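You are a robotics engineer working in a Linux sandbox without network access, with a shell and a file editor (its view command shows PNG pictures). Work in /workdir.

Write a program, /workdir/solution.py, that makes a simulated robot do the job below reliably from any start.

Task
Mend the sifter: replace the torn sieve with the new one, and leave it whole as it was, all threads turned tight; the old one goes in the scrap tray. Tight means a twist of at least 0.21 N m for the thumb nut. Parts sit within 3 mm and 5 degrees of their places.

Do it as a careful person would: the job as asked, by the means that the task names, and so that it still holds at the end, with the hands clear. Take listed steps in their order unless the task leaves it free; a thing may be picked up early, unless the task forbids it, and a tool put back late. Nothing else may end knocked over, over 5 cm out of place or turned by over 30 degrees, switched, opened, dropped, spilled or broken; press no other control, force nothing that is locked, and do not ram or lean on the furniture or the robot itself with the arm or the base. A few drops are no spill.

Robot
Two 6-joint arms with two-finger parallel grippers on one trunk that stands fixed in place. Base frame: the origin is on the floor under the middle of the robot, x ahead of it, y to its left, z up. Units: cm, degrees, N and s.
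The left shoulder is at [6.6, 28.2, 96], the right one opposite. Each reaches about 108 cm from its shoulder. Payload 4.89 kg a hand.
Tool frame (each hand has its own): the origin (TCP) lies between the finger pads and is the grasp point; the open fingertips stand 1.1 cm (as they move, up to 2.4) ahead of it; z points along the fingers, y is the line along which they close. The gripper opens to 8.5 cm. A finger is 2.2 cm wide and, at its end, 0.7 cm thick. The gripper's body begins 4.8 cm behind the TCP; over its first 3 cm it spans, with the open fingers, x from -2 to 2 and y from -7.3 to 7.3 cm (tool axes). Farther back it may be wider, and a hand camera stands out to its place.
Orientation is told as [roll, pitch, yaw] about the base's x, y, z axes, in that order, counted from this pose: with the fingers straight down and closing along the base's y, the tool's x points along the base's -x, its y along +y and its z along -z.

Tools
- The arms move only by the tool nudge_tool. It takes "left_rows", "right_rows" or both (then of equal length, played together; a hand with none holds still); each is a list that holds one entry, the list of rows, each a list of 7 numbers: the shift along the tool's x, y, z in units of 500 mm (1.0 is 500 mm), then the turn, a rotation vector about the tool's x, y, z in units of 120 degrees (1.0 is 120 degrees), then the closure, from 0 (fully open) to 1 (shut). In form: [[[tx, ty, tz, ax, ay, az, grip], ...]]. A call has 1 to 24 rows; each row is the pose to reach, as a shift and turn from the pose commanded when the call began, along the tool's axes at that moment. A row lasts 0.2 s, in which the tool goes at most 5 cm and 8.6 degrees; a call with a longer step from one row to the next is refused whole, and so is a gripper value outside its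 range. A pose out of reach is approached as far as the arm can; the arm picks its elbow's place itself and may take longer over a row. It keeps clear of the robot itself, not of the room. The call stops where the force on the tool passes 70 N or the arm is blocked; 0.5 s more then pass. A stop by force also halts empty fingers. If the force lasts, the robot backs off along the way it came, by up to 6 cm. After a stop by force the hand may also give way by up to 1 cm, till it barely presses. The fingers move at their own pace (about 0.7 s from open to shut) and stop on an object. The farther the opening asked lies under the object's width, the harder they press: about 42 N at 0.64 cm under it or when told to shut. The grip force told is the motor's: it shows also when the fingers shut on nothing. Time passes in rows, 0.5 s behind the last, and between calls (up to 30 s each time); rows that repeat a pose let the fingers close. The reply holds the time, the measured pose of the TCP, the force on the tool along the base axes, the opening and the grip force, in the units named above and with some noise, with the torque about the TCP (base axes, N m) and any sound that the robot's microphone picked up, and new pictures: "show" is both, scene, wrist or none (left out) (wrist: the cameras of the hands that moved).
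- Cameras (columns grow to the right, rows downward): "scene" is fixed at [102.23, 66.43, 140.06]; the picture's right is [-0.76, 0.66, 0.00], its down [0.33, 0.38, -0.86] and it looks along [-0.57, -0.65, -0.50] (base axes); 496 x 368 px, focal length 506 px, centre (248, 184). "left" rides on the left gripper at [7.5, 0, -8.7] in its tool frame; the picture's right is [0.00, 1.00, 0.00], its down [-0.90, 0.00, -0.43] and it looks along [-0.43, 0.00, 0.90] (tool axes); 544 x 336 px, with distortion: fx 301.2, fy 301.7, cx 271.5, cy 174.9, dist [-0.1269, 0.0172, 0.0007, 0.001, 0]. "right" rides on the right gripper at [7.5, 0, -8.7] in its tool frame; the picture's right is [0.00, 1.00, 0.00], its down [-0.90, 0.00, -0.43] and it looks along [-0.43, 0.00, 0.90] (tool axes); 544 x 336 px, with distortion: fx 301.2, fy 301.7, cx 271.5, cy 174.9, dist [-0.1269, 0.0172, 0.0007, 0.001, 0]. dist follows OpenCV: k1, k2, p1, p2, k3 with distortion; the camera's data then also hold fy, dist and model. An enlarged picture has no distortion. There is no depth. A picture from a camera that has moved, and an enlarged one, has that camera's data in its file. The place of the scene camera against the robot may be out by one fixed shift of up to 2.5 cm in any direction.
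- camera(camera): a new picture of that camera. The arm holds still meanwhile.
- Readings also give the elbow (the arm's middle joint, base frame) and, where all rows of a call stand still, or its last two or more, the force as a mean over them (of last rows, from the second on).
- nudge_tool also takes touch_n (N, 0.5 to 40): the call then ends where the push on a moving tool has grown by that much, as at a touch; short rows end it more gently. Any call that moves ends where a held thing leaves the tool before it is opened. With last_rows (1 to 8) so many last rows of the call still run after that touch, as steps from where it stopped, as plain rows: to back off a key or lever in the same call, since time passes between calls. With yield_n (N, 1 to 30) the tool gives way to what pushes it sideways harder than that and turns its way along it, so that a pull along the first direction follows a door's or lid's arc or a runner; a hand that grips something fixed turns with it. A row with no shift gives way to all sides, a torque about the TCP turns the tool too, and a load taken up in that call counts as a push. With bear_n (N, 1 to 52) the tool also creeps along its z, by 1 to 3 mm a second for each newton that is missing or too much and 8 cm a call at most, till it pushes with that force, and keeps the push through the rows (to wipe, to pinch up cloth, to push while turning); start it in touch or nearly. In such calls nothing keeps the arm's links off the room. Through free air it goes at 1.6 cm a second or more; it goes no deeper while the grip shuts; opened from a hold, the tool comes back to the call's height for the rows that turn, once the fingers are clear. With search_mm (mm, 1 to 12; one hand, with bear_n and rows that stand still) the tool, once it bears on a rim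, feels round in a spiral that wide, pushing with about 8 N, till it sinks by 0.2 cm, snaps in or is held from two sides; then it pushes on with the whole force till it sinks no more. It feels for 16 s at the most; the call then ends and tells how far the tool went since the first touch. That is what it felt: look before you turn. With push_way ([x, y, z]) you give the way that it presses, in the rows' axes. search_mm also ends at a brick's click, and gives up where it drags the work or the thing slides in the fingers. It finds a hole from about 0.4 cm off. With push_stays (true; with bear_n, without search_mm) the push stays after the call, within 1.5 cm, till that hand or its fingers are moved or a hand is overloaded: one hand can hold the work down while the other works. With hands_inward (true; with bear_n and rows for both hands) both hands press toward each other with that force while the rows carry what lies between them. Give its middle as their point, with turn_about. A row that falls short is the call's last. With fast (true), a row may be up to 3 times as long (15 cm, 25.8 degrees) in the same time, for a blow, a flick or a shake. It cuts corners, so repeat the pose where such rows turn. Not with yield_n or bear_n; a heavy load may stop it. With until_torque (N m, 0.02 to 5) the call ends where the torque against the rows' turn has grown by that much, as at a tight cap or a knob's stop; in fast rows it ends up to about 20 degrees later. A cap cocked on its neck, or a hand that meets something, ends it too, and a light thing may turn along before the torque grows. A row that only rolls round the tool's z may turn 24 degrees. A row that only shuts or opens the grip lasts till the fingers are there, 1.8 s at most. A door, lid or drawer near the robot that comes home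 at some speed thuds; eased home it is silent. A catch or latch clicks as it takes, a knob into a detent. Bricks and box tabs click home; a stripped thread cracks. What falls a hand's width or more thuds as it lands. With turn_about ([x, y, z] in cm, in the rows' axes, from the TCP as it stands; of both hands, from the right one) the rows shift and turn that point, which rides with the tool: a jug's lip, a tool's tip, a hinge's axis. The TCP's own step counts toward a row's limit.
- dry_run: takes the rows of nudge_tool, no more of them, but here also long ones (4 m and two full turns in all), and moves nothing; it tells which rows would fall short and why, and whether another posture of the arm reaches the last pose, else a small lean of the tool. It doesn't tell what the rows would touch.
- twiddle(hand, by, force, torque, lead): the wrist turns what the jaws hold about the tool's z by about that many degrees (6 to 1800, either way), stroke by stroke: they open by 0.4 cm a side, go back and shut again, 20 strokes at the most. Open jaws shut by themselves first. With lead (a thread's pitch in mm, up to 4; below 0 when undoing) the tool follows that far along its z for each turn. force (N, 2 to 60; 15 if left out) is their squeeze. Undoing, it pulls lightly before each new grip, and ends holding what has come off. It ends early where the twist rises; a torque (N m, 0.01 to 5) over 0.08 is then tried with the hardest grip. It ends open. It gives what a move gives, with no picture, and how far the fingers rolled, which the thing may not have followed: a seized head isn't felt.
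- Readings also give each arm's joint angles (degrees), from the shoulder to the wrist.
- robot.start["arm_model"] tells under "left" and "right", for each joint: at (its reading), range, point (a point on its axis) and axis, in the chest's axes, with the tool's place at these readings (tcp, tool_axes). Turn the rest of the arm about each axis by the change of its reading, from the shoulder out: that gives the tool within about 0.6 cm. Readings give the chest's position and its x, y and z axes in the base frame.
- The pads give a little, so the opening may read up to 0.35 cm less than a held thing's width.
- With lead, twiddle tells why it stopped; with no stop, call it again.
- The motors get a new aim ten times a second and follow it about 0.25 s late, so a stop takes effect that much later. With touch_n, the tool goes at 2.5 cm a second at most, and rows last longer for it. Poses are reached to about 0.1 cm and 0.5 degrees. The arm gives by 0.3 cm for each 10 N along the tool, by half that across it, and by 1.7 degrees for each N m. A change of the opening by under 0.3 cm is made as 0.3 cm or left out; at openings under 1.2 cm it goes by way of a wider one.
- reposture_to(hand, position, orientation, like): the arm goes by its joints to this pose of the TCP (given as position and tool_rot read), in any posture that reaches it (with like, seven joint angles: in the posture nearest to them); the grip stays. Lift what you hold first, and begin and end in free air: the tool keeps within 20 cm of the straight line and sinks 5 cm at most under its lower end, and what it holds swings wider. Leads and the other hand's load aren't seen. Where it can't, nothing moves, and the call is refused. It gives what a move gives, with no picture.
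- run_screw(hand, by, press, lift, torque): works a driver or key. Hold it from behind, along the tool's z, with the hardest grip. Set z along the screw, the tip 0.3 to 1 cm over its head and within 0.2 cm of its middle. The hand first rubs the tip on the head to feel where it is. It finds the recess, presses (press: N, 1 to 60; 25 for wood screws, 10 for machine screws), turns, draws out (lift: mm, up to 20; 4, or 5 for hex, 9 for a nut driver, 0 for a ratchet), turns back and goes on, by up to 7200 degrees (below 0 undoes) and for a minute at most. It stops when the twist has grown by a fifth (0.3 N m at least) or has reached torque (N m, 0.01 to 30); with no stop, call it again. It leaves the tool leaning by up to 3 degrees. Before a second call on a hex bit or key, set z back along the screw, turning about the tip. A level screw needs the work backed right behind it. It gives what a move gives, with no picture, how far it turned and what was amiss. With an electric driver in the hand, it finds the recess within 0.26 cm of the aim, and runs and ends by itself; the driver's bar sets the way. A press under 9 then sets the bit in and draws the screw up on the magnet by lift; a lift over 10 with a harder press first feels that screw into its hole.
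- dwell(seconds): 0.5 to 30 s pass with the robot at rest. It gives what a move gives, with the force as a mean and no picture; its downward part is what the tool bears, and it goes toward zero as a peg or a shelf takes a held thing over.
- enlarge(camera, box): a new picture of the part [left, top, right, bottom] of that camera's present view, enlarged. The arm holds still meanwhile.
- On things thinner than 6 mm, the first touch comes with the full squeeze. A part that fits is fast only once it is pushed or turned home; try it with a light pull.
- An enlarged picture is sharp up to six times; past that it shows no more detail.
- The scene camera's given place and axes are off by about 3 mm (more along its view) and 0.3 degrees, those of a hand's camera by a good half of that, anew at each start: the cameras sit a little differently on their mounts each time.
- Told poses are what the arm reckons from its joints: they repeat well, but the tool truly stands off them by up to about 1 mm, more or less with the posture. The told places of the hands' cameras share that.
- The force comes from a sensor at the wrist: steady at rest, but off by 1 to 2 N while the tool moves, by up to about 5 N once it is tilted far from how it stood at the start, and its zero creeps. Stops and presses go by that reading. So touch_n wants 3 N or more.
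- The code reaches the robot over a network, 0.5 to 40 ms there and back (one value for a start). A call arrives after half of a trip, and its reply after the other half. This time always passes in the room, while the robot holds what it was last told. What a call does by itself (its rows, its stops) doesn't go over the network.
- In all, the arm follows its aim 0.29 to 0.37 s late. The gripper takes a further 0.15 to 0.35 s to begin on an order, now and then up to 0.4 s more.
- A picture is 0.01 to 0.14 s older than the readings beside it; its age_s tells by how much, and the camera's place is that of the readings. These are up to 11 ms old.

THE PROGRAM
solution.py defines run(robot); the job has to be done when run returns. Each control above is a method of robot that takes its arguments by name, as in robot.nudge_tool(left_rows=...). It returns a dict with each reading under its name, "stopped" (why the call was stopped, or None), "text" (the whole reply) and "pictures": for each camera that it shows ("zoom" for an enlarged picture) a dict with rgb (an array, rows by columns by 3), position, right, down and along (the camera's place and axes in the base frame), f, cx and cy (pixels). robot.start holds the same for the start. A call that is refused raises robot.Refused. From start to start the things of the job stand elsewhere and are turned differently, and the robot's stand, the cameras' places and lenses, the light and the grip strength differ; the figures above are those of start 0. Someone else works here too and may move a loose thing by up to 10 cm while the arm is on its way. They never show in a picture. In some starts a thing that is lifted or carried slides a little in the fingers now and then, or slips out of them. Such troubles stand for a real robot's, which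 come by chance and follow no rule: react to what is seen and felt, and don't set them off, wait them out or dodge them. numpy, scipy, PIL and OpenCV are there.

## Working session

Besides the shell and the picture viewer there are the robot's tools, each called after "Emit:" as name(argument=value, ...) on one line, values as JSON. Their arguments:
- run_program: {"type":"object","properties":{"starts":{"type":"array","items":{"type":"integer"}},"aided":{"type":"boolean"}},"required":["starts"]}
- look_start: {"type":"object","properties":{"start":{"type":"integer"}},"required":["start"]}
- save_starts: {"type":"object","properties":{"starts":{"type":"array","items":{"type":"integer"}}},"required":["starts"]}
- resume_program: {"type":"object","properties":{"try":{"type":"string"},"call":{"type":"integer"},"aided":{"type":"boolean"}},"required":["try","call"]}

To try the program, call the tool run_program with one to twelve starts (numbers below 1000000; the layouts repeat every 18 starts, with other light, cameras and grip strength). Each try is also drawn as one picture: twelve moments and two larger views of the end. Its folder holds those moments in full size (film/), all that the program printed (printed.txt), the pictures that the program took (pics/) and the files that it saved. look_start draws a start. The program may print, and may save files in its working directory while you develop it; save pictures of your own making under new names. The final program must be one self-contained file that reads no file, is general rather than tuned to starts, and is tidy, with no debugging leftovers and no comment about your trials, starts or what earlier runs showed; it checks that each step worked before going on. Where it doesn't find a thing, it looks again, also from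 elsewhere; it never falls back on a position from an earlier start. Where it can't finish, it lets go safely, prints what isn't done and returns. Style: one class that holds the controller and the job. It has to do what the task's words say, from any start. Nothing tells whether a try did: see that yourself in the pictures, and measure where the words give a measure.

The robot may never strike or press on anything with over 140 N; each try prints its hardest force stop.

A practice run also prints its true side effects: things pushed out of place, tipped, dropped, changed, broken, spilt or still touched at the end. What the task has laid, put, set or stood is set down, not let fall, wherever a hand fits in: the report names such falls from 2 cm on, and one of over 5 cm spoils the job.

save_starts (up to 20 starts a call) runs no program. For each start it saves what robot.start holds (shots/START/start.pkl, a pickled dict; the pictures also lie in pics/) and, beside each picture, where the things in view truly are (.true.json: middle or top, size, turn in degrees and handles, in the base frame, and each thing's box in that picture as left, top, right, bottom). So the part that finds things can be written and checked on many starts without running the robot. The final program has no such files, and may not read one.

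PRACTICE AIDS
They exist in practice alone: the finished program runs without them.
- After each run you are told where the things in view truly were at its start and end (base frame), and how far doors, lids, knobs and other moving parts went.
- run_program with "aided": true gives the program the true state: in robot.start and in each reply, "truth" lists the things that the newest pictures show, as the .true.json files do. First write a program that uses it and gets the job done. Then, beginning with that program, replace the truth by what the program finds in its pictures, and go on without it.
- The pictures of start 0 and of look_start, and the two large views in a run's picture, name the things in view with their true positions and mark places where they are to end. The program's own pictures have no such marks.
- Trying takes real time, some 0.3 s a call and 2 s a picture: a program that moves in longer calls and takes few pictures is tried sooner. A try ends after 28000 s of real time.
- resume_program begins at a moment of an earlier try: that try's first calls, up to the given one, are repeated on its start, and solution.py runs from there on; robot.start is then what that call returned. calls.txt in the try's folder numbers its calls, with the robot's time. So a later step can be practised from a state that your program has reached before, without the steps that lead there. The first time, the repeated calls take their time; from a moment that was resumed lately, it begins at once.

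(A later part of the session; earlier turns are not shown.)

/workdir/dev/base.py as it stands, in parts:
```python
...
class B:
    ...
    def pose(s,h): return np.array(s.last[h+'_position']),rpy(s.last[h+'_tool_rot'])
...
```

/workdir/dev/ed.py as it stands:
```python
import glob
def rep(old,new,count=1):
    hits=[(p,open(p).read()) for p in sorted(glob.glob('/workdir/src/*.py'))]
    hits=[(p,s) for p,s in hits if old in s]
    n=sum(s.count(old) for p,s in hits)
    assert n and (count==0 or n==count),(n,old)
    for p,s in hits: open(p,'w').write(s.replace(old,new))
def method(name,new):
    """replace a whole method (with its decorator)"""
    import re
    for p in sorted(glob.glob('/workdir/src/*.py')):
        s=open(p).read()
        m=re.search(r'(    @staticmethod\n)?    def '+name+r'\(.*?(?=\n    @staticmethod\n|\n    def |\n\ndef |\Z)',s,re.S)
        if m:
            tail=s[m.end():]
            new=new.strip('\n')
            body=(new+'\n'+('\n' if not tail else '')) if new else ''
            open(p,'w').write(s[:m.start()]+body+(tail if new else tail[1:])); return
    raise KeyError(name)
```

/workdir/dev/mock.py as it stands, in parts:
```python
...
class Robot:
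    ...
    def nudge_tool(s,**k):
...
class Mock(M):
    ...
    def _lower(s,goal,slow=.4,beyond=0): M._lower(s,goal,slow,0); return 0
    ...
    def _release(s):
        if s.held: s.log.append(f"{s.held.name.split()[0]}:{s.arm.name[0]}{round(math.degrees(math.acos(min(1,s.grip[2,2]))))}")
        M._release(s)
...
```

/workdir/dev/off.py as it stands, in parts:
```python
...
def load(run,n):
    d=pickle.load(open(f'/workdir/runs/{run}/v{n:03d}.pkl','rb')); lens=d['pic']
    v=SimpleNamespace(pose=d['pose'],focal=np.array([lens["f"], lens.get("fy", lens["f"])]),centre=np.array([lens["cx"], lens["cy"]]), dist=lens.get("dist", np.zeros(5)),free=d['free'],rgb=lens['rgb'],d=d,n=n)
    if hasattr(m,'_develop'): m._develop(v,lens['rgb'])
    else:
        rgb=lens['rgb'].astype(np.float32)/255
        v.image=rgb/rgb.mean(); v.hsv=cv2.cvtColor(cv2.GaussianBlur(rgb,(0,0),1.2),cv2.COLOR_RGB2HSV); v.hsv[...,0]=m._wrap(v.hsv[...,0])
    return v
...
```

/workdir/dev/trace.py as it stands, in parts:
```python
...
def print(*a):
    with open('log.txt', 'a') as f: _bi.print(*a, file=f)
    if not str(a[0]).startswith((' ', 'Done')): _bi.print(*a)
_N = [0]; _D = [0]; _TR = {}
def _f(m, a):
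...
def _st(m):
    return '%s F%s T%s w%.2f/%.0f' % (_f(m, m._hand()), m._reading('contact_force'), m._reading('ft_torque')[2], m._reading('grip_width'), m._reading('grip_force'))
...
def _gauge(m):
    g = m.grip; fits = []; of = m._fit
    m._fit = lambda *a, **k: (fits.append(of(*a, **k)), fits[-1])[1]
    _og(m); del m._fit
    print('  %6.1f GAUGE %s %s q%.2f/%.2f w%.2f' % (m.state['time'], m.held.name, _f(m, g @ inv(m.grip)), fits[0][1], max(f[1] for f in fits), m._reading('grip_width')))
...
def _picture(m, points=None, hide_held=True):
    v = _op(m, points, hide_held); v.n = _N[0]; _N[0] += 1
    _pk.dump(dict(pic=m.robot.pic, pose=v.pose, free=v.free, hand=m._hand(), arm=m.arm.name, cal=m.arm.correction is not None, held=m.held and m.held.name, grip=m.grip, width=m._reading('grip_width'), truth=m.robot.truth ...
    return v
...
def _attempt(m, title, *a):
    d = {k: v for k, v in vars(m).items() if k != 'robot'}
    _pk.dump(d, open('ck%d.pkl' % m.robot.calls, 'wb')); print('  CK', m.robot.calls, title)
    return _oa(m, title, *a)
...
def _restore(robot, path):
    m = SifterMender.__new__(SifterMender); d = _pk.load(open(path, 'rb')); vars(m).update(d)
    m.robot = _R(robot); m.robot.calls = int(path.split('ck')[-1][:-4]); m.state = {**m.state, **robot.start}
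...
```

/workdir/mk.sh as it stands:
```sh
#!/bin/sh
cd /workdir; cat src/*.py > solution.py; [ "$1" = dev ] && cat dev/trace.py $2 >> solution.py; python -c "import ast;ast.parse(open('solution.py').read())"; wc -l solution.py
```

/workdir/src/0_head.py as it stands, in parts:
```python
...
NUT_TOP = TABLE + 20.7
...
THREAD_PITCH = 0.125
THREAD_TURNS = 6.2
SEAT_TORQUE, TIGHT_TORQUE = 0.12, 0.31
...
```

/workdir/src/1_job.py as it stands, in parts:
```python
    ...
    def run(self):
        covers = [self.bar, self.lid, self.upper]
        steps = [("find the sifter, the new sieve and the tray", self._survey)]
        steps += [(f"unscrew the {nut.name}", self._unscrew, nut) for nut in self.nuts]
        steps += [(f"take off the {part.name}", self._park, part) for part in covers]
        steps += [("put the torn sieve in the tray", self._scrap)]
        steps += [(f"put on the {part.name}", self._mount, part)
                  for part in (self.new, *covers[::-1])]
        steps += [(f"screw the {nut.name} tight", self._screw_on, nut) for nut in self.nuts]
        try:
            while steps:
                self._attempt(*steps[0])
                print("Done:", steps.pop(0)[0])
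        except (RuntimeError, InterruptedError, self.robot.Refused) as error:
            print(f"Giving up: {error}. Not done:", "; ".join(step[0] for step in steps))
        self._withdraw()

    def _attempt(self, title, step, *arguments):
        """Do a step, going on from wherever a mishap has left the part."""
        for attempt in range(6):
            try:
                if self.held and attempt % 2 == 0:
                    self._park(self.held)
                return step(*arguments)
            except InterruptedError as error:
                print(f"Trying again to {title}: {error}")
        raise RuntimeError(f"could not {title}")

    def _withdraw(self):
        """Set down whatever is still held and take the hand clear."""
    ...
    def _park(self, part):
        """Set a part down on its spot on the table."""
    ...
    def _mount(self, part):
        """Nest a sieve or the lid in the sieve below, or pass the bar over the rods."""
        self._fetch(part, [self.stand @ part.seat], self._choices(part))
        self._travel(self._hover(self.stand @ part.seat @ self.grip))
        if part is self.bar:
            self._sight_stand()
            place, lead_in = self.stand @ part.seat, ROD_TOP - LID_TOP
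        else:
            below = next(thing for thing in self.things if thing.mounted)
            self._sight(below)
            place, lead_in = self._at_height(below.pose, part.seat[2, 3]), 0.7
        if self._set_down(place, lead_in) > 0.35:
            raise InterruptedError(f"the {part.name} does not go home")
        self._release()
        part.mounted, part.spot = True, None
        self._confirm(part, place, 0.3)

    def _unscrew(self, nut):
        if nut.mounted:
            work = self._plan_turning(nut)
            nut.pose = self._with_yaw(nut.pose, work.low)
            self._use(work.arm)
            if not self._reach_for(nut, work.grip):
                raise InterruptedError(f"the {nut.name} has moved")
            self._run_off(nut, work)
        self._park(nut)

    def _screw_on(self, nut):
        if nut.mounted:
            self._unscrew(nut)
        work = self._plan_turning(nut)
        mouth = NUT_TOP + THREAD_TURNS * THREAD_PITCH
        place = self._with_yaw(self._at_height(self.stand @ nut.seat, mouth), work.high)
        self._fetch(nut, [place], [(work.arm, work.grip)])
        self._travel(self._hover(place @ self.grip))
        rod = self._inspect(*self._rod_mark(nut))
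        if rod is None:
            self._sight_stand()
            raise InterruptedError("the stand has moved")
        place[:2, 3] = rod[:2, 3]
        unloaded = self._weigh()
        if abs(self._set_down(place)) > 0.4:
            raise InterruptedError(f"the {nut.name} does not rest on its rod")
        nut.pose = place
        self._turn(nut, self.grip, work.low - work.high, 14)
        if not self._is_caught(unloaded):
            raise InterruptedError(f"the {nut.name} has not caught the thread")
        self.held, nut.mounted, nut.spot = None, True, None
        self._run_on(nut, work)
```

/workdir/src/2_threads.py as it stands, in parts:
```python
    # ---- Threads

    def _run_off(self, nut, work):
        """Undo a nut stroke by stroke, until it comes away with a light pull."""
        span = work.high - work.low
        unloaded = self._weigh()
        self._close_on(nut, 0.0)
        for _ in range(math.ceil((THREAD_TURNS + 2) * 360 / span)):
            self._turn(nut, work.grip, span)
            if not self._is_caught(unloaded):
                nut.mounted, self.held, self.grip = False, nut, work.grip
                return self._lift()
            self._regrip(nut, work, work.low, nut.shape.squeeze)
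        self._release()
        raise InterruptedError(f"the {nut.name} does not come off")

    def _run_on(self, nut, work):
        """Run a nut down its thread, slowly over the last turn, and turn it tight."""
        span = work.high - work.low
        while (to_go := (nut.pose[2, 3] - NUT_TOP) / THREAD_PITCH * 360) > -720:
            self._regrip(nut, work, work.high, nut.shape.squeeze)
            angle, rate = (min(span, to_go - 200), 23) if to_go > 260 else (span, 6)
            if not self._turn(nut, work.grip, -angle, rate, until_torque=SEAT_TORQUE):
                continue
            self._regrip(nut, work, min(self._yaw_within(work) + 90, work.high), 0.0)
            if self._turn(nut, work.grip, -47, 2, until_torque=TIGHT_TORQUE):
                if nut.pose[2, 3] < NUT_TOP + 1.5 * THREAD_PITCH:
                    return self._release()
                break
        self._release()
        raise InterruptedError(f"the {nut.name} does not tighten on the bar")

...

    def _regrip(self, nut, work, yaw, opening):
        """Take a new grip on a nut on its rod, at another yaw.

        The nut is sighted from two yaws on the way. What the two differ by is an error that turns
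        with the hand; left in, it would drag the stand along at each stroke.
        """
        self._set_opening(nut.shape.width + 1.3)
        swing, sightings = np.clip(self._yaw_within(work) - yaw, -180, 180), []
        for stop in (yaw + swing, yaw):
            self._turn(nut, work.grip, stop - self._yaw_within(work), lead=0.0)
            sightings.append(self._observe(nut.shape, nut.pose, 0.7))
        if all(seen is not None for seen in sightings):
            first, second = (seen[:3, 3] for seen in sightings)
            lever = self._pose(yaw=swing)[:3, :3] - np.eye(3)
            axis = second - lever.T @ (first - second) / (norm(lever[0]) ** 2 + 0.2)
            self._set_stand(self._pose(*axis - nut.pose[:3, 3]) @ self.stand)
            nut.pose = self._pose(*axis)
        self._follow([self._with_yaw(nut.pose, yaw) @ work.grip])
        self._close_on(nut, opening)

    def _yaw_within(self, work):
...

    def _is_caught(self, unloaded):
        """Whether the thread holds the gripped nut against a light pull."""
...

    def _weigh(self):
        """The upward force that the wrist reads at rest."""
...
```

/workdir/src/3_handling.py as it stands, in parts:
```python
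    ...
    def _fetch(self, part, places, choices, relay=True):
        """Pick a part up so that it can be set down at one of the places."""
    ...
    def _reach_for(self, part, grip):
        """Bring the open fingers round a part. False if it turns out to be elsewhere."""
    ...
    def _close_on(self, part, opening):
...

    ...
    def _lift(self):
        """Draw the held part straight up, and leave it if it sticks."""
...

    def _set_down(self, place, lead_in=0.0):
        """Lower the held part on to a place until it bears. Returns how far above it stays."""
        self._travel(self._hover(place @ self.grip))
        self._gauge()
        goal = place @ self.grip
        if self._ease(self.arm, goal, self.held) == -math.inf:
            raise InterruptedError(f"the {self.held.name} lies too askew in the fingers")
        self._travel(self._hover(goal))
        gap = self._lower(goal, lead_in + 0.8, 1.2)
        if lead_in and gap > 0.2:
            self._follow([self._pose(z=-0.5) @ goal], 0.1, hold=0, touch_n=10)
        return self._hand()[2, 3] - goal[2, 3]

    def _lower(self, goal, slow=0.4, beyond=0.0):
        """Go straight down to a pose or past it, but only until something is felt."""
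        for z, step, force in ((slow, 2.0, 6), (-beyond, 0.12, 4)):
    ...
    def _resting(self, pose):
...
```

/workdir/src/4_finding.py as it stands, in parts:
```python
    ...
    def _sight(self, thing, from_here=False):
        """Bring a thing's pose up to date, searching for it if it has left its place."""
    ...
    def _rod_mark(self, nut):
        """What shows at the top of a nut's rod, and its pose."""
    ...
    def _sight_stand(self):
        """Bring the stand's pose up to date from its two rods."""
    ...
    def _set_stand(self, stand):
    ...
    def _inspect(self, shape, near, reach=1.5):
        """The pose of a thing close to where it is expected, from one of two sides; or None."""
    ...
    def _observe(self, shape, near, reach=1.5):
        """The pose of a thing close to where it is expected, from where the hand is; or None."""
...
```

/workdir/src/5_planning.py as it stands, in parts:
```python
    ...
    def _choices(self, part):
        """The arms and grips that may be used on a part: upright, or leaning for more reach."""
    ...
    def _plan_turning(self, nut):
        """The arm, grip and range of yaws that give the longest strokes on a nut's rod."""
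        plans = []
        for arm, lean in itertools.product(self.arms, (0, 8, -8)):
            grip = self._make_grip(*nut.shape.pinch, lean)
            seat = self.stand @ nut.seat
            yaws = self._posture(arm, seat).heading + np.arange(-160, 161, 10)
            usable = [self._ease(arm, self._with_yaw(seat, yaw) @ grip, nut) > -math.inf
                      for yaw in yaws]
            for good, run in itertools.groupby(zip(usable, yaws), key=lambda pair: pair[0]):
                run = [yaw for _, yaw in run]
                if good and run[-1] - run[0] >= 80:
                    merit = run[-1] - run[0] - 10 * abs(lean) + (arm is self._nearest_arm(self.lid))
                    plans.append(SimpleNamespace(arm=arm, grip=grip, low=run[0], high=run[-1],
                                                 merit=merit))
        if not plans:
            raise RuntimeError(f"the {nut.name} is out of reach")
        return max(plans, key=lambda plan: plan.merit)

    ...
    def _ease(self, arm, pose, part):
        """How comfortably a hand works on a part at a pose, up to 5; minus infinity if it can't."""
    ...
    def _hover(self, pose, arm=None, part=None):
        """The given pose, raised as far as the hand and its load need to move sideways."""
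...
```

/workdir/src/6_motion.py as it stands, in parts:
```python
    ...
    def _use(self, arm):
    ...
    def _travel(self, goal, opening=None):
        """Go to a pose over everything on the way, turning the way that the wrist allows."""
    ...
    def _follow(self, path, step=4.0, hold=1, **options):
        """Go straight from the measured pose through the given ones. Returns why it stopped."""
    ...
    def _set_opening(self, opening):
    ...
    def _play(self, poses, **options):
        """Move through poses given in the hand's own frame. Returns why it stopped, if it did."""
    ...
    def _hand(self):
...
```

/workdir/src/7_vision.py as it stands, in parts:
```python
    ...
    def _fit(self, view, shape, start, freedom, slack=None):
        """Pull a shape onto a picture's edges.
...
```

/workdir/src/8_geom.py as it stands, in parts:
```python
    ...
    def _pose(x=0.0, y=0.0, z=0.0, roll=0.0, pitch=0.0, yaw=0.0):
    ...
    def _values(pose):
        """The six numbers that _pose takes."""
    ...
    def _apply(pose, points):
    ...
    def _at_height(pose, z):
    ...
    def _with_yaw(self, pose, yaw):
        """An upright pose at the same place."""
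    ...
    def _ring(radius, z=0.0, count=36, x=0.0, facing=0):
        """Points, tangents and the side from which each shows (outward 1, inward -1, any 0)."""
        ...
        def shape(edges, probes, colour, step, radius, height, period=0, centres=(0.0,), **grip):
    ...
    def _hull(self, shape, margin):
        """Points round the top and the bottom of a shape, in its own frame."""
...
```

```bash
cd /workdir; grep " X \|GAUGE\|Trace\|Error" runs/017_start125/log.txt | cut -c1-220
```

```text
   763.1 GAUGE new sieve <-0.02 -0.03 -0.68|-0.5 -0.1 0.0> q0.97/0.97 w0.41
  X grip <0.02 -4.83 1.19|0.5 0.1 -0.0>
  X (0, 0) hand [0.01 0.05 0.01] F [-0.4 -0.   1.1] T [ 0.04 -0.05  0.  ] w 0.41 [([80.9, 3.3, 82.9], 0, [81.0, 84.9]), ([80.9, 3.3, 86.2], 1, [84.2, 88.3])]
   775.8 GAUGE new sieve <0.01 -0.03 -0.01|0.2 -0.1 0.0> q0.96/0.96 w0.41
  X (0, 0.12) hand [-0.03  0.1   0.34] F [ 0.5 -0.9  1.7] T [ 0.07  0.02 -0.03] w 0.41 [([81.0, 3.4, 82.9], 0, [81.0, 84.9]), ([81.0, 3.4, 86.2], 1, [84.2, 88.3])]
   792.6 GAUGE new sieve <-0.03 0.03 -0.35|-0.2 0.1 0.0> q0.99/0.99 w0.41
  X (0, -0.12) hand [ 0.01 -0.06  0.02] F [-0.5 -0.1  1.3] T [ 0.13 -0.08 -0.01] w 0.41 [([80.9, 3.4, 82.9], 0, [81.0, 84.9]), ([80.9, 3.4, 86.2], 0, [84.3, 88.2])]
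   810.0 GAUGE new sieve <0.01 0.01 -0.03|-0.1 -0.0 0.0> q0.96/0.96 w0.41
  X (0.12, 0) hand [0.15 0.01 0.02] F [-0.3  0.   0.8] T [ 0.05 -0.01  0.01] w 0.41 [([80.9, 3.3, 82.9], 0, [81.0, 84.9]), ([80.9, 3.2, 86.2], 0, [84.3, 88.2])]
   827.3 GAUGE new sieve <0.02 0.01 0.05|0.0 -0.1 0.0> q0.96/0.96 w0.41
  X (-0.12, 0) hand [-0.08  0.02  0.09] F [-0.1 -0.2  1.5] T [ 0.1  -0.07  0.  ] w 0.41 [([80.9, 3.3, 82.9], 0, [81.0, 84.9]), ([80.9, 3.3, 86.2], 0, [84.3, 88.2])]
   843.8 GAUGE new sieve <-0.00 -0.02 -0.06|-0.1 0.1 0.0> q0.97/0.97 w0.41
  X (0, 0.24) hand [0.01 0.19 0.23] F [-0.2 -0.9  1.4] T [ 0.07 -0.04 -0.02] w 0.41 [([81.0, 3.4, 82.9], 0, [81.0, 84.9]), ([81.1, 3.4, 86.2], 1, [84.2, 88.3])]
   860.3 GAUGE new sieve <0.02 -0.01 -0.37|-1.0 0.0 0.0> q0.96/0.96 w0.41
  X (0, -0.24) hand [-0.02 -0.18 -0.03] F [0.4 0.3 0.5] T [-0.02  0.03  0.01] w 0.41 [([80.9, 3.4, 82.9], 0, [81.0, 84.9]), ([80.9, 3.4, 86.2], 1, [84.2, 88.3])]
   877.9 GAUGE new sieve <-0.03 0.01 0.03|0.4 -0.1 0.0> q0.96/0.96 w0.41
  X (0.24, 0) hand [ 0.23 -0.01  0.62] F [-0.2 -0.1  0.3] T [ 0.02 -0.01  0.03] w 0.41 [([80.9, 3.4, 82.9], 0, [81.0, 84.9]), ([81.0, 3.1, 86.9], 0, [84.9, 88.8])]
   893.5 GAUGE new sieve <0.04 0.01 -0.50|-4.2 -0.1 -0.0> q0.52/0.98 w0.41
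  X (-0.24, 0) hand [-0.29  0.06  0.59] F [0.3 0.3 1.6] T [0.01 0.05 0.  ] w 0.41 [([80.9, 3.4, 82.9], 0, [81.0, 84.9]), ([80.8, 3.7, 86.8], 1, [84.8, 88.8])]
   909.7 GAUGE new sieve <-0.04 0.01 0.02|-0.1 0.1 0.0> q0.95/0.95 w0.41
  X (0, 0.4) hand [0.01 0.39 0.18] F [ 0.2 -0.4  0.2] T [ 0.04  0.05 -0.  ] w 0.41 [([81.0, 3.4, 82.9], 0, [81.0, 84.9]), ([81.3, 3.6, 86.7], 4, [84.4, 89.0])]
   926.5 GAUGE new sieve <0.03 -0.02 0.17|1.5 -0.5 0.0> q0.79/0.79 w0.41
  X (0, -0.4) hand [-0.04 -0.34  0.7 ] F [-0.1  0.1  1.6] T [ 0.02  0.03 -0.01] w 0.41 [([81.0, 3.4, 82.9], 0, [81.0, 84.9]), ([80.7, 3.3, 87.0], 2, [84.8, 89.1])]
   941.9 GAUGE new sieve <-0.03 0.00 0.04|0.9 0.8 -0.0> q0.99/0.99 w0.41
  X (0.4, 0) hand [0.48 0.06 0.66] F [-0.  -0.2  1.5] T [ 0.01 -0.08 -0.01] w 0.41 [([81.0, 3.4, 82.9], 0, [81.0, 84.9]), ([81.3, 3.0, 86.9], 0, [84.9, 88.8])]
   957.2 GAUGE new sieve <0.07 -0.01 0.01|-0.2 -0.1 0.0> q0.98/0.98 w0.41
  X (-0.4, 0) hand [-0.37  0.06  0.66] F [0.1 0.3 1.4] T [ 0.02  0.02 -0.01] w 0.41 [([81.0, 3.4, 82.9], 0, [81.0, 84.9]), ([80.8, 3.8, 86.8], 0, [84.8, 88.8])]
   972.6 GAUGE new sieve <-0.07 -0.01 -0.07|-0.2 0.1 0.0> q0.95/0.95 w0.41
```

```bash
cd /workdir; cat > dev/x_nest.py <<'E'

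def run(robot):
    m = _restore(robot, '/workdir/runs/016_start125/ck401.pkl')
    try:
        part = m.new
        def info(tag):
            tr = [x for x in _TR['truth'][-1][2] if x['name'] in ('new sieve', 'blue sieve')]
            print('  X', tag, 'view', _N[0] - 1, [(x['centre'], x['yaw'], x['tilt'], x['foot_top_z']) for x in tr])
        for dx, dy, tw in ((0, 0, 0), (0, 0, 1), (0, .1, 0), (0, .1, 1), (0, .4, 0), (0, .4, 1), (.3, 0, 0), (.3, 0, 1), (0, -.4, 0), (0, -.4, 1), (0, -.1, 0), (0, -.1, 1)):
            m._fetch(part, [m.stand @ part.seat], m._choices(part))
            m._travel(m._hover(m.stand @ part.seat @ m.grip))
            m._sight(m.lower)
            place = m._at_height(m.lower.pose, part.seat[2, 3])
            m._set_down(place @ m._pose(dx, dy), 0.7)
            if tw:
                g = m.grip
                m._play([inv(g) @ m._pose(yaw=a) @ g for a in (0, 0, 0, 0, 2, 4, 2, 0, -2, -4, -2, 0, 2, 4, 2, 0, 0, 0)], bear_n=6)
                print('  X   twisted', _st(m))
            m._release(); part.mounted = True
            seen = m._observe(part.shape, place)
            v = m._picture(m._apply(place, m._hull(part.shape, 1.0)))
            p, q = m._fit(v, part.shape, place, (0.4, 0.4, 0.5, 3, 3, 0))
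            info((dx, dy, tw)); print('  X      fit', _f(m, inv(place) @ p), '%.2f' % q, seen is not None and _f(m, inv(place) @ seen))
            part.pose = m._resting(p) if q > .6 else place
    except Exception: print(_tb.format_exc())
    _pk.dump(_TR, open('trace.pkl', 'wb'))
E
./mk.sh dev dev/x_nest.py
```

```text
1257 solution.py
```

Emit:
resume_program(try="016_start125", call=401, aided=true)

```text
start 125: the program ran to its end; ended at 985 s after 139 calls; force stops 0; side effects: none; picture: runs/018_start125/film.png
truly, at the start (base frame, cm): sifter stand middle [79.7, 4.4, 86.0], turned -51.0 degrees; sieve pan middle [79.7, 4.4, 79.7], turned -51.0 degrees; blue sieve middle [79.7, 4.4, 82.9], turned -51.0 degrees; new sieve middle [82.7, 24.7, 77.9], turned 7.0 degrees; red sieve middle [79.7, 4.4, 89.3], turned -51.0 degrees; sieve lid middle [79.7, 4.4, 92.2], turned -51.0 degrees; clamp bar middle [79.7, 4.4, 94.4], turned -51.0 degrees; thumb nut middle [74.6, 10.6, 95.9], turned -51.0 degrees; thumb nut middle [84.7, -1.8, 95.9], turned -51.0 degrees; torn sieve middle [79.7, 4.4, 86.1], turned -51.0 degrees; scrap tray top [101.1, -12.0, 76.4], turned -45.0 degrees
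truly, at the end (base frame, cm): sifter stand middle [81.0, 3.3, 86.0], turned -61.0 degrees; sieve pan middle [81.0, 3.2, 79.7], turned -60.0 degrees; blue sieve middle [81.0, 3.2, 82.9], turned -59.0 degrees; new sieve middle [81.1, 3.3, 86.5], turned -54.0 degrees; red sieve middle [87.0, 43.9, 77.9], turned -40.0 degrees; sieve lid middle [91.8, 33.0, 77.5], turned -40.0 degrees; clamp bar middle [71.0, 34.0, 76.7], turned 15.0 degrees; thumb nut middle [71.9, 21.0, 76.8], turned 43.0 degrees; thumb nut middle [61.9, 10.2, 76.8], turned 47.0 degrees; torn sieve middle [100.8, -12.4, 78.3], turned -5.0 degrees; scrap tray top [101.1, -12.0, 76.4], turned -45.0 degrees; scrap tray middle [101.1, -12.0, 77.5], turned -45.0 degrees
Traceback (most recent call last):
  File "solution.py", line 1241, in run
    m._fetch(part, [m.stand @ part.seat], m._choices(part))
    ~~~~~~~~^^^^^^^^^^^^^^^^^^^^^^^^^^^^^^^^^^^^^^^^^^^^^^^
  File "solution.py", line 352, in _fetch
    raise InterruptedError(f"the {part.name} is not where it was seen")
InterruptedError: the new sieve is not where it was seen
```

```bash
cd /workdir; grep " X \|GAUGE\|Trace\|Error\|set_down" runs/018_start125/log.txt | cut -c1-150
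```

```text
   758.6 GAUGE new sieve <-0.03 -0.06 -0.06|-0.2 -0.0 -0.0> q0.93/0.93 w0.41
   770.0 c418 set_down(<80.94 3.30 88.10|0.0 0.0 -61.0> 0.70) -> 0.00 <76.78 0.93 88.70|0.7 -0.1 -60.7> F[-1.0, 0.3, 1.0] T0.05 w0.41/34
  X (0, 0, 0) view 4 [([80.9, 3.3, 82.9], -61.0, 0, [81.0, 84.9]), ([80.9, 3.3, 86.2], -54.0, 1, [84.2, 88.3])]
  X      fit <0.05 0.04 0.03|0.8 -0.2 -0.0> 0.95 <0.07 0.06 0.00|0.0 0.0 -0.0>
   796.5 GAUGE new sieve <0.01 -0.08 -0.13|-0.0 0.2 0.0> q0.91/0.91 w0.41
   807.6 c439 set_down(<80.90 3.26 88.10|0.0 0.0 -61.0> 0.70) -> -0.03 <76.72 0.93 88.74|0.3 -0.4 -60.7> F[-1.3, -0.2, 0.3] T0.0 w0.41/34
  X   twisted <76.75 0.94 88.70|0.4 -0.3 -60.7> F[-0.6, -1.3, 4.3] T0.07 w0.41/34
  X (0, 0, 1) view 9 [([80.9, 3.3, 82.9], -60.0, 0, [81.0, 84.9]), ([80.9, 3.3, 86.2], -53.0, 1, [84.2, 88.3])]
  X      fit <0.00 0.07 0.01|0.8 -0.3 -0.0> 0.98 <0.02 0.09 0.00|0.0 0.0 -0.0>
   840.1 GAUGE new sieve <-0.01 -0.01 -0.06|-0.1 -0.4 -0.0> q0.92/0.92 w0.41
   851.5 c461 set_down(<81.05 3.34 88.10|0.0 0.0 -61.0> 0.70) -> -0.02 <76.83 1.00 88.68|0.4 0.4 -60.9> F[-1.3, 0.1, 0.2] T0.05 w0.41/34
  X (0, 0.1, 0) view 14 [([81.0, 3.3, 82.9], -61.0, 0, [81.0, 84.9]), ([81.0, 3.3, 86.2], -53.0, 1, [84.2, 88.2])]
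  X      fit <0.01 0.05 -0.00|0.7 -0.1 -0.0> 0.96 <0.01 0.06 0.00|0.0 0.0 -0.0>
   878.4 GAUGE new sieve <0.01 -0.05 -0.05|0.0 0.3 -0.0> q0.88/0.88 w0.41
   889.7 c482 set_down(<81.09 3.32 88.10|0.0 0.0 -61.0> 0.70) -> -0.02 <76.88 0.97 88.68|0.1 -0.4 -60.9> F[-1.4, 0.3, 0.4] T0.03 w0.41/34
  X   twisted <76.88 0.95 88.63|0.2 -0.4 -61.0> F[-2.4, 0.1, 4.3] T0.1 w0.41/34
  X (0, 0.1, 1) view 19 [([81.0, 3.3, 82.9], -59.0, 0, [81.0, 84.9]), ([81.1, 3.3, 86.2], -54.0, 1, [84.2, 88.3])]
  X      fit <0.06 0.09 0.03|0.8 -0.3 0.0> 0.94 <0.08 0.11 0.00|0.0 0.0 -0.0>
   926.1 GAUGE new sieve <-0.03 -0.06 -0.09|-0.0 -0.1 0.0> q0.89/0.89 w0.41
   939.1 c507 set_down(<81.34 3.43 88.10|0.0 0.0 -61.0> 0.70) -> 0.39 <77.16 0.98 89.13|0.8 0.1 -60.8> F[-1.2, 0.5, 2.6] T0.03 w0.41/33
  X (0, 0.4, 0) view 25 [([81.0, 3.2, 82.9], -59.0, 0, [81.0, 84.9]), ([81.1, 3.3, 86.5], -54.0, 8, [83.9, 89.2])]
  X      fit <0.05 0.02 0.17|3.6 1.3 -0.0> 0.76 False
Traceback (most recent call last):
InterruptedError: the new sieve is not where it was seen
```

```bash
cd /workdir; grep -n "NOTE\|Trying\|Giving\|lift()\|GAUGE\|Done\|search" runs/015_start109/log.txt | sed 's/0\.0 0\.0 //g; s/ -> None//' | cut -c1-230 | head -70; cat runs/015_start109/printed.txt | tail -5 | cut -c1-300
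```

```text
26:Done: find the sifter, the new sieve and the tray
82:   164.7 c88 lift() <78.63 14.52 100.52|-0.2 -0.1 149.1> F[0.2, -0.2, -1.4] T-0.01 w2.92/17
83:   168.5 GAUGE first nut <-0.09 -0.05 0.14|-0.1 0.5 -0.0> q1.00/1.00 w2.92
84:      c92 NOTE ['stopped in row 4 (left hand): the held thing left the tool; the commanded pose is now the measured one']
85:Trying again to unscrew the first nut: the first nut has slipped out of the fingers
88:   178.0 c97 search(first nut) 
92:Trying again to unscrew the first nut: the fingers have missed the first nut
98:   210.2 c116 search(first nut) 
102:   228.0 c124 lift() <83.45 40.70 90.08|0.6 0.2 -20.3> F[0.6, -0.2, -0.7] T-0.01 w2.92/20
103:   230.4 GAUGE first nut <0.55 -0.04 0.65|0.3 2.9 -0.0> q0.81/0.81 w2.92
109:Done: unscrew the first nut
157:   348.1 c191 lift() <87.29 28.27 100.53|-0.4 0.0 159.9> F[-0.4, -0.2, -1.0] T0.0 w2.96/18
158:   350.9 GAUGE second nut <-0.12 -0.06 0.09|-0.0 -0.2 -0.0> q1.00/1.00 w2.96
164:Done: unscrew the second nut
168:   379.5 c208 lift() <83.04 21.44 100.44|0.1 0.1 58.2> F[0.0, 0.0, -1.3] T0.01 w2.58/17
169:   383.8 GAUGE clamp bar <-0.06 0.00 -0.04|0.1 0.1 -0.2> q0.98/0.98 w2.58
175:Done: take off the clamp bar
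179:   410.7 c225 lift() <83.09 21.47 101.71|0.0 0.3 56.9> F[0.0, 0.2, -2.0] T0.0 w2.99/18
180:   414.9 GAUGE lid <-0.07 0.00 -0.04|0.4 -0.6 0.0> q0.93/0.93 w2.99
186:Done: take off the lid
190:   440.6 c242 lift() <78.95 24.13 102.14|-0.1 -0.3 57.0> F[0.1, 0.2, -2.0] T0.0 w0.41/33
191:   444.9 GAUGE upper sieve <-0.08 0.07 -0.01|0.6 -0.3 0.0> q0.81/0.81 w0.41
197:Done: take off the upper sieve
202:   473.6 c259 lift() <78.97 24.21 102.21|-0.1 -0.4 57.2> F[0.4, -0.1, -1.8] T0.0 w0.41/32
203:   476.7 GAUGE torn sieve <-0.06 0.08 -0.10|0.2 -0.1 0.0> q0.92/0.92 w0.41
220:   541.6 c294 lift() <61.99 12.74 97.34|-0.2 -0.2 40.3> F[0.0, -0.9, -1.3] T-0.01 w0.44/32
222:   556.4 GAUGE torn sieve <-0.08 -0.07 0.05|0.4 0.0 0.0> q0.90/0.90 w0.44
228:Done: put the torn sieve in the tray
232:   585.9 c316 lift() <60.56 19.78 97.82|0.1 -0.1 -0.4> F[0.3, -0.3, -2.6] T0.01 w0.44/32
234:   593.1 GAUGE new sieve <-0.01 -0.05 -0.15|0.2 -0.5 0.0> q0.85/0.85 w0.44
240:Done: put on the new sieve
244:   621.8 c336 lift() <68.74 -0.19 87.89|0.5 0.2 40.3> F[0.2, -0.3, -1.8] T0.0 w0.41/33
246:   630.3 GAUGE upper sieve <-0.06 0.07 -0.15|0.1 0.9 -0.0> q0.75/0.75 w0.41
252:Done: put on the upper sieve
256:      c355 NOTE ['stopped in row 1 (left hand): the held thing left the tool; the commanded pose is now the measured one']
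257:Trying again to put on the lid: the lid has slipped out of the fingers
260:   661.4 c359 search(lid) 
264:   673.3 c367 lift() <63.82 38.00 84.96|0.1 -0.4 79.7> F[0.2, 0.1, -2.0] T0.0 w2.99/18
266:   682.4 GAUGE lid <-0.04 0.00 0.01|-0.8 -0.1 0.0> q0.90/0.90 w2.99
272:Done: put on the lid
276:   709.5 c387 lift() <81.92 48.02 85.49|-0.1 0.0 -0.1> F[0.2, 0.1, -1.0] T0.01 w2.58/18
280:   720.3 GAUGE clamp bar <0.01 0.01 -0.13|-0.1 0.0 0.1> q0.94/0.94 w2.58
286:Done: put on the clamp bar
290:   752.2 c410 lift() <74.78 38.74 89.90|-0.3 0.5 159.9> F[0.1, -0.4, -1.0] T0.0 w2.89/21
292:   760.5 GAUGE first nut <-0.52 -0.05 0.72|0.2 0.8 -0.0> q0.71/0.78 w2.89
295:Trying again to screw the first nut tight: the first nut does not rest on its rod
297:   773.0 GAUGE first nut <-0.13 0.02 0.16|0.1 5.3 0.0> q0.69/0.74 w2.89
300:Trying again to screw the first nut tight: the first nut does not rest on its rod
301:   781.8 GAUGE first nut <0.06 -0.02 -0.07|-0.4 -3.5 -0.0> q0.87/0.87 w2.89
310:   808.4 c446 lift() <73.43 39.19 87.83|0.2 0.0 160.2> F[0.6, -0.1, -0.9] T-0.01 w2.89/17
311:      c447 NOTE ['heard: thud', 'stopped in row 5 (left hand): the held thing left the tool; the commanded pose is now the measured one']
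312:Trying again to screw the first nut tight: the first nut has slipped out of the fingers
315:   814.0 c451 search(first nut) 
319:   825.6 c459 lift() <80.01 46.49 83.84|158.1> F[0.3, -0.1, -0.7] T0.01 w2.92/17
321:   834.8 GAUGE first nut <-0.19 -0.04 0.32|-0.2 10.5 0.0> q0.68/0.76 w2.92
324:Trying again to screw the first nut tight: the first nut does not rest on its rod
325:   845.2 GAUGE first nut <-0.52 -0.03 0.54|0.1 -15.4 -0.0> q0.70/0.83 w2.92
334:   871.6 c486 lift() <73.39 39.23 88.06|0.0 0.2 159.8> F[0.1, -0.4, -1.0] T0.0 w2.89/17
336:   880.1 GAUGE first nut <-0.51 -0.06 0.74|0.1 -2.2 -0.0> q0.65/0.76 w2.89
339:Trying again to screw the first nut tight: the first nut does not rest on its rod
341:   892.8 GAUGE first nut <0.15 -0.00 -0.30|-0.1 14.7 0.0> q0.69/0.81 w2.89
344:Trying again to screw the first nut tight: the first nut does not rest on its rod
345:Giving up: could not screw the first nut tight. Not done: screw the first nut tight; screw the second nut tight
346:   902.9 GAUGE first nut <0.03 -0.02 -0.07|-0.1 0.8 0.0> q0.78/0.78 w2.89
Trying again to screw the first nut tight: the first nut has slipped out of the fingers
Trying again to screw the first nut tight: the first nut does not rest on its rod
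Trying again to screw the first nut tight: the first nut does not rest on its rod
Trying again to screw the first nut tight: the first nut does not rest on its rod
Giving up: could not screw the first nut tight. Not done: screw the first nut tight; screw the second nut tight
```

```bash
cd /workdir; sed -n '78,108p;252,262p;308,318p' runs/015_start109/log.txt | sed 's/0\.0 0\.0 //g; s/ -> None//' | cut -c1-170; python - <<'E'
import pickle
T=pickle.load(open('/workdir/runs/015_start109/trace.pkl','rb'))['truth']
for c,t,tr in T:
    if 86<=c<=94 or 353<=c<=357 or 444<=c<=449:
        print(c,t if not isinstance(t,dict) else (t['time'],t['left_position'],t['left_grip_width']),[(x['centre'],x['tilt']) for x in tr if ('nut' in x['name'] and c not in range(350,360)) or ('lid' in x['name'] and c in range(350,360))])
E
grep -n "^\(9[0-3]\|35[3-6]\|44[5-8]\) " runs/015_start109/calls.txt
```

```text
   154.3 c82 close_on(first nut 2.60) <78.62 14.52 98.65|0.0 0.1 -170.7> F[0.5, 0.3, 2.3] T0.02 w2.92/17
   154.3 c82 regrip(first nut left[-171,149] -170.82 2.60) <78.62 14.52 98.65|0.0 0.1 -170.7> F[0.5, 0.3, 2.3] T0.02 w2.92/17
   157.7 c83 turn(first nut <0.00 0.00 1.20|0.0> 320.00) -> False <78.64 14.55 98.72|-0.1 -0.1 149.2> F[0.3, -0.7, -0.5] T0.0 w2.92/17
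   162.0 c86 is_caught(-0.26) -> False <78.63 14.53 99.10|-0.2 -0.1 149.1> F[0.3, -0.2, -0.9] T0.0 w2.92/16
   164.7 c88 lift() <78.63 14.52 100.52|-0.2 -0.1 149.1> F[0.2, -0.2, -1.4] T-0.01 w2.92/17
   168.5 GAUGE first nut <-0.09 -0.05 0.14|-0.1 0.5 -0.0> q1.00/1.00 w2.92
      c92 NOTE ['stopped in row 4 (left hand): the held thing left the tool; the commanded pose is now the measured one']
Trying again to unscrew the first nut: the first nut has slipped out of the fingers
   175.5 c95 detect(view21 nut <73.85 39.02 77.60|159.8> 16) -> ((<77.68 37.82 77.60|159.8>,1.00)) 
   178.0 c97 detect(view22 nut <77.68 37.82 77.60|159.8> 1.50) -> ((<77.64 37.77 77.60|159.8>,0.96)) 
   178.0 c97 search(first nut) 
   179.7 c99 detect(view23 nut <77.64 37.77 77.60|159.8> 1.50) -> ((<77.74 37.75 77.60|159.8>,1.00)) 
   187.8 c101 lower(<77.74 37.75 78.80|159.8>) -> -0.02 <77.79 37.77 78.78|-0.1 -0.0 159.8> F[0.3, -0.3, -0.3] T0.01 w4.56/0
   194.2 c105 release() <77.83 37.77 93.33|-0.2 0.0 159.8> F[-0.3, 0.0, -0.6] T-0.01 w3.88/0
Trying again to unscrew the first nut: the fingers have missed the first nut
   195.7 c107 detect(view24 nut <77.74 37.75 77.60|159.8> 1.50) -> () 
   197.2 c109 detect(view25 nut <77.74 37.75 77.60|159.8> 1.50) -> () 
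   206.4 c112 detect(view26 nut <77.74 37.75 77.60|159.8> 1.50) -> () 
   207.9 c114 detect(view27 nut <77.74 37.75 77.60|159.8> 16) -> ((<83.49 40.68 77.60|159.8>,1.00)) 
   210.2 c116 detect(view28 nut <83.49 40.68 77.60|159.8> 1.50) -> ((<83.58 40.73 77.60|159.8>,0.99)) 
   210.2 c116 search(first nut) 
   214.0 c118 detect(view29 nut <83.58 40.73 77.60|159.8> 1.50) -> ((<83.39 40.76 77.60|159.8>,0.97)) 
   220.8 c120 lower(<83.39 40.76 78.80|-20.2>) -> -0.06 <83.46 40.70 78.74|0.5 0.4 -20.3> F[0.5, 0.0, -0.1] T0.02 w4.56/0
   222.4 c121 close_on(first nut 2.60) <83.47 40.70 78.74|0.5 0.4 -20.3> F[0.5, 0.0, -0.4] T0.02 w2.92/17
   228.0 c124 lift() <83.45 40.70 90.08|0.6 0.2 -20.3> F[0.6, -0.2, -0.7] T-0.01 w2.92/20
   230.4 GAUGE first nut <0.55 -0.04 0.65|0.3 2.9 -0.0> q0.81/0.81 w2.92
   237.5 c129 lower(<74.52 38.76 78.13|0.3 2.9 -20.0> 0.80 1.20) -> 0.60 <74.54 38.76 78.73|0.2 2.5 -20.2> F[-0.1, -0.1, -0.5] T0.03 w2.92/21
   237.5 c129 set_down(<74.00 39.00 77.60|160.0>) -> 0.60 <74.54 38.76 78.73|0.2 2.5 -20.2> F[-0.1, -0.1, -0.5] T0.03 w2.92/21
   241.4 c132 release() <74.55 38.72 86.19|0.2 2.5 -20.2> F[0.1, 0.0, -0.7] T-0.01 w4.25/0
   241.4 c133 detect(view31 nut <74.00 39.00 77.60|160.0> 1.50) -> ((<74.36 38.83 77.60|160.0>,0.89)) 
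   241.4 c133 confirm(first nut <74.00 39.00 77.60|160.0> 1.50) 
Done: put on the upper sieve
   648.5 c350 detect(view72 lid <64.02 38.08 79.00|80.0> 1.50) -> ((<64.02 38.11 79.00|80.0>,0.88)) 
   652.1 c352 lower(<64.02 38.11 80.00|80.0>) -> 0.02 <63.98 38.15 80.02|0.3 0.3 79.7> F[0.2, -0.2, -0.2] T0.0 w4.79/0
   653.7 c353 close_on(lid 2.50) <63.99 38.15 80.06|0.0 0.3 79.7> F[0.2, -0.5, -0.4] T0.01 w2.99/17
      c355 NOTE ['stopped in row 1 (left hand): the held thing left the tool; the commanded pose is now the measured one']
Trying again to put on the lid: the lid has slipped out of the fingers
   658.8 c357 detect(view73 lid <63.95 38.17 79.00|79.7> 16) -> ((<63.93 38.09 79.00|79.7>,0.89)) 
   661.4 c359 detect(view74 lid <63.93 38.09 79.00|79.7> 1.50) -> ((<63.85 38.14 79.00|79.7>,0.96)) 
   661.4 c359 search(lid) 
   663.1 c361 detect(view75 lid <63.85 38.14 79.00|79.7> 1.50) -> ((<63.85 38.06 79.00|79.7>,0.87)) 
   666.9 c363 lower(<63.85 38.06 80.00|79.7>) -> -0.06 <63.87 38.08 79.94|0.3 -0.4 79.7> F[0.3, 0.2, -0.2] T0.03 w4.83/0
   801.8 c442 lower(<73.47 39.20 78.80|160.0>) -> -0.02 <73.41 39.22 78.78|0.1 0.0 160.2> F[0.5, -0.3, -0.5] T-0.01 w4.62/0
   803.7 c443 close_on(first nut 2.60) <73.41 39.22 78.79|0.2 0.0 160.2> F[0.4, -0.3, -0.5] T0.0 w2.89/17
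   808.4 c446 lift() <73.43 39.19 87.83|0.2 0.0 160.2> F[0.6, -0.1, -0.9] T-0.01 w2.89/17
      c447 NOTE ['heard: thud', 'stopped in row 5 (left hand): the held thing left the tool; the commanded pose is now the measured one']
Trying again to screw the first nut tight: the first nut has slipped out of the fingers
   811.5 c449 detect(view92 nut <74.44 34.31 77.60|158.2> 16) -> ((<79.82 46.42 77.60|158.2>,0.97),(<80.93 40.11 77.60|158.2>,0.91)) 
   814.0 c451 detect(view93 nut <79.82 46.42 77.60|158.2> 1.50) -> ((<80.00 46.47 77.60|158.2>,0.87)) 
   814.0 c451 search(first nut) 
   815.5 c453 detect(view94 nut <80.00 46.47 77.60|158.2> 1.50) -> ((<80.03 46.47 77.60|158.2>,0.87)) 
   819.9 c455 lower(<80.03 46.47 78.80|158.2>) -> -0.04 <80.02 46.53 78.76|158.1> F[0.1, -0.2, 0.1] T0.02 w4.56/0
   821.5 c456 close_on(first nut 2.60) <80.02 46.52 78.76|158.2> F[0.2, -0.3, -0.3] T0.01 w2.92/17
86 162.0 [([87.3, 28.1, 95.9], 0), ([78.6, 14.7, 97.1], 0)]
87 163.2 [([87.3, 28.1, 95.9], 0), ([78.6, 14.7, 98.5], 0)]
88 164.7 [([87.3, 28.1, 95.9], 0), ([78.6, 14.7, 98.5], 0)]
89 168.5 [([87.3, 28.1, 95.9], 0), ([73.9, 39.1, 86.1], 0)]
90 None [([87.3, 28.1, 95.9], 0), ([73.9, 39.1, 86.1], 0)]
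91 170.0 [([87.3, 28.1, 95.9], 0), ([73.9, 39.1, 86.3], 0)]
92 172.4 [([87.3, 28.1, 95.9], 0), ([77.6, 37.8, 76.8], 180)]
93 173.5 [([87.3, 28.1, 95.9], 0), ([77.6, 37.8, 76.8], 180)]
94 175.5 [([87.3, 28.1, 95.9], 0), ([77.6, 37.8, 76.8], 180)]
353 653.7 [([63.9, 38.2, 77.5], 0), ([91.5, 64.7, 81.4], 0)]
354 655.6 [([63.9, 38.2, 80.5], 0), ([91.5, 64.7, 81.4], 0)]
355 656.7 [([63.8, 38.2, 77.5], 0), ([91.5, 64.7, 81.4], 0)]
356 658.8 [([63.8, 38.2, 77.5], 0), ([91.5, 64.7, 81.4], 0)]
357 None [([63.8, 38.2, 77.5], 0), ([91.5, 64.7, 81.4], 0)]
444 805.5 [([80.9, 40.1, 76.8], 0), ([73.2, 39.4, 79.8], 180)]
445 806.5 [([80.9, 40.1, 76.8], 0), ([73.3, 39.3, 85.9], 180)]
446 808.4 [([80.9, 40.1, 76.8], 0), ([73.3, 39.3, 85.8], 180)]
447 809.7 [([80.9, 40.1, 76.8], 0), ([79.7, 46.6, 77.0], 176)]
448 811.5 [([80.9, 40.1, 76.8], 0), ([79.7, 46.6, 76.8], 180)]
449 None [([80.9, 40.1, 76.8], 0), ([79.7, 46.6, 76.8], 180)]
90:90 168.6 s enlarge
91:91 170.0 s nudge_tool
92:92 172.4 s nudge_tool
93:93 173.5 s nudge_tool
353:353 653.7 s nudge_tool
354:354 655.6 s nudge_tool
355:355 656.7 s nudge_tool
356:356 658.8 s nudge_tool
445:445 806.5 s nudge_tool
446:446 808.4 s nudge_tool
447:447 809.7 s nudge_tool
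448:448 811.5 s nudge_tool
```

```bash
cd /workdir; cat > /tmp/e.py <<'E'
import sys; sys.path.insert(0,'dev')
from ed import *
method('_run_off','''
    def _run_off(self, nut, work):
        """Undo a nut stroke by stroke, until it comes away with a light pull."""
        unloaded = self._weigh()
        self._close_on(nut, 0.0)
        for _ in range(math.ceil((THREAD_TURNS + 2) * 360 / work.span)):
            self._turn(nut, work, work.span)
            if not self._is_caught(unloaded):
                nut.mounted, self.held, self.grip = False, nut, work.grip
                return self._lift()
            self._regrip(nut, work, work.low, nut.shape.squeeze)
        self._release()
        raise InterruptedError(f"the {nut.name} does not come off")
''')
method('_run_on','''
    def _run_on(self, nut, work):
        """Run a nut down its thread, slowly over the last turn. Tells if it is tight on the bar."""
        while (to_go := (nut.pose[2, 3] - NUT_TOP) / THREAD_PITCH * 360) > -720:
            self._regrip(nut, work, work.high, nut.shape.squeeze)
            angle, rate = (min(work.span, to_go - 200), 23) if to_go > 260 else (work.span, 6)
            if self._turn(nut, work, -angle, rate, until_torque=SEAT_TORQUE):
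                self._regrip(nut, work, min(self._yaw_within(work) + 90, work.high), 0.0)
                if self._turn(nut, work, -47, 2, until_torque=TIGHT_TORQUE):
                    return nut.pose[2, 3] < NUT_TOP + 0.28
        return False
''')
method('_turn','''
    def _turn(self, nut, work, angle, rate=23, loaded=True, **options):
        """Turn the hand about a nut's axis. Tells if the twist stopped it.

        With the nut in the fingers, the hand follows the thread and applies the trim.
        """
        grip = self.grip if self.held else work.grip
        if not np.allclose(grip[:2, 2:], 0):
            rate = min(rate, 8)
        hand, lead = self._hand(), loaded * THREAD_PITCH / 360
        trim = loaded * work.trim @ hand[:3, :3] / work.span
        stopped = self._play(
            [self._pose(*trim * abs(a)) @ inv(grip) @ self._pose(z=lead * a, yaw=a) @ grip
             for a in np.linspace(0, angle, int(abs(angle) // rate) + 2)[1:]], **options)
        if stopped and "torque" not in stopped:
            self._release()
            raise InterruptedError(stopped)
        sign, change = math.copysign(1, angle), self._values(self._hand()) - self._values(hand)
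        nut.pose = self._pose(z=lead * sign * ((sign * change[5] + 15) % 360 - 15)) @ nut.pose
        return bool(stopped)
''')
method('_regrip','''
    def _regrip(self, nut, work, yaw, opening):
        """Take a new grip on a nut on its rod, at another yaw.

        The stand slides easily, so what the last stroke has dragged it by is trimmed off the next.
        """
        self._set_opening(nut.shape.width + 1.3)
        self._turn(nut, work, yaw - self._yaw_within(work), loaded=False)
        seen = self._observe(nut.shape, nut.pose, 0.7)
        if seen is not None:
            drift = seen[:3, 3] - nut.pose[:3, 3]
            work.trim = (work.trim - 0.7 * drift).clip(-0.4, 0.4)
            self._set_stand(self._pose(*drift) @ self.stand)
            nut.pose = seen
        self._follow([self._with_yaw(nut.pose, yaw) @ work.grip])
        self._close_on(nut, opening)
''')
rep('''                    plans.append(SimpleNamespace(arm=arm, grip=grip, low=run[0], high=run[-1],
                                                 merit=merit))''','''                    plans.append(SimpleNamespace(arm=arm, grip=grip, low=run[0], high=run[-1],
                                                 span=run[-1] - run[0], trim=np.zeros(3),
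                                                 merit=merit))''')
method('_unscrew','''
    def _unscrew(self, nut):
        if nut.mounted:
            work = self._plan_turning(nut)
            self._surround(nut, work, work.low)
            self._run_off(nut, work)
        self._park(nut)
''')
method('_screw_on','''
    def _screw_on(self, nut):
        work = self._plan_turning(nut)
        if nut.mounted:
            self._surround(nut, work, work.high)
        else:
            self._start_thread(nut, work)
        tight = self._run_on(nut, work)
        self._release()
        if not tight:
            self._unscrew(nut)
            raise InterruptedError(f"the {nut.name} does not tighten on the bar")
''')
rep('''    # ---- Threads
''','''    # ---- Threads

    def _surround(self, nut, work, yaw):
        """Bring the open fingers round a nut on its rod."""
        self._use(work.arm)
        for _ in range(3):
            nut.pose = self._with_yaw(nut.pose, yaw)
            if self._reach_for(nut, work.grip):
                return
        raise InterruptedError(f"the {nut.name} keeps moving")

    def _start_thread(self, nut, work):
        """Set a nut on its rod and give it the first turn."""
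        mouth = NUT_TOP + THREAD_TURNS * THREAD_PITCH
        place = self._with_yaw(self._at_height(self.stand @ nut.seat, mouth), work.high)
        self._fetch(nut, [place], [(work.arm, work.grip)])
        self._travel(self._hover(place @ self.grip))
        rod = self._inspect(*self._rod_mark(nut))
        if rod is None:
            self._sight_stand()
            raise InterruptedError("the stand has moved")
        place[:2, 3] = rod[:2, 3]
        unloaded = self._weigh()
        if abs(self._set_down(place)) > 0.45:
            raise InterruptedError(f"the {nut.name} does not rest on its rod")
        nut.pose = place
        self._turn(nut, work, -work.span, 14)
        if not self._is_caught(unloaded):
            raise InterruptedError(f"the {nut.name} has not caught the thread")
        self.held, nut.mounted, nut.spot = None, True, None
''')
method('_set_down','''
    def _set_down(self, place, lead_in=0.0):
        """Lower the held part on to a place until it bears. Returns how far above it stays."""
        self._travel(self._hover(place @ self.grip))
        self._gauge()
        goal = place @ self.grip
        if self._ease(self.arm, goal, self.held) == -math.inf:
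            raise InterruptedError(f"the {self.held.name} lies too askew in the fingers")
        self._travel(self._hover(goal))
        if self._lower(goal, lead_in + 0.8, 1.2) > 0.2 and lead_in:
            self._follow([self._pose(z=-0.5) @ goal], 0.1, hold=0, touch_n=7)
        self._gauge()
        rim = self._ring(self.held.shape.radius + max(self.held.shape.centres))[0]
        return self._apply(self._hand() @ inv(self.grip), rim)[:, 2].max() - place[2, 3]
''')
rep('if self._set_down(place, lead_in) > 0.35:','if self._set_down(place, lead_in) > 0.48:')
rep('for attempt in range(6):','for attempt in range(10):')
E
python /tmp/e.py; cat > dev/x.py <<'E'

def run(robot):
    m = _restore(robot, '/workdir/runs/016_start125/ck576.pkl')
    try:
        r = robot.nudge_tool(right_rows=[[[0.001,0.001,0,0,0,23/120,0.5],[0,0,0,0,0,0,0.5]]]); print('roll+shift ok')
    except Exception as e: print('refused', e)
    try:
        m._attempt('screw', m._screw_on, m.nuts[1]); m._withdraw()
    except Exception: print(_tb.format_exc())
    _pk.dump(_TR, open('trace.pkl', 'wb'))
E
./mk.sh dev dev/x.py
```

```text
1252 solution.py
```

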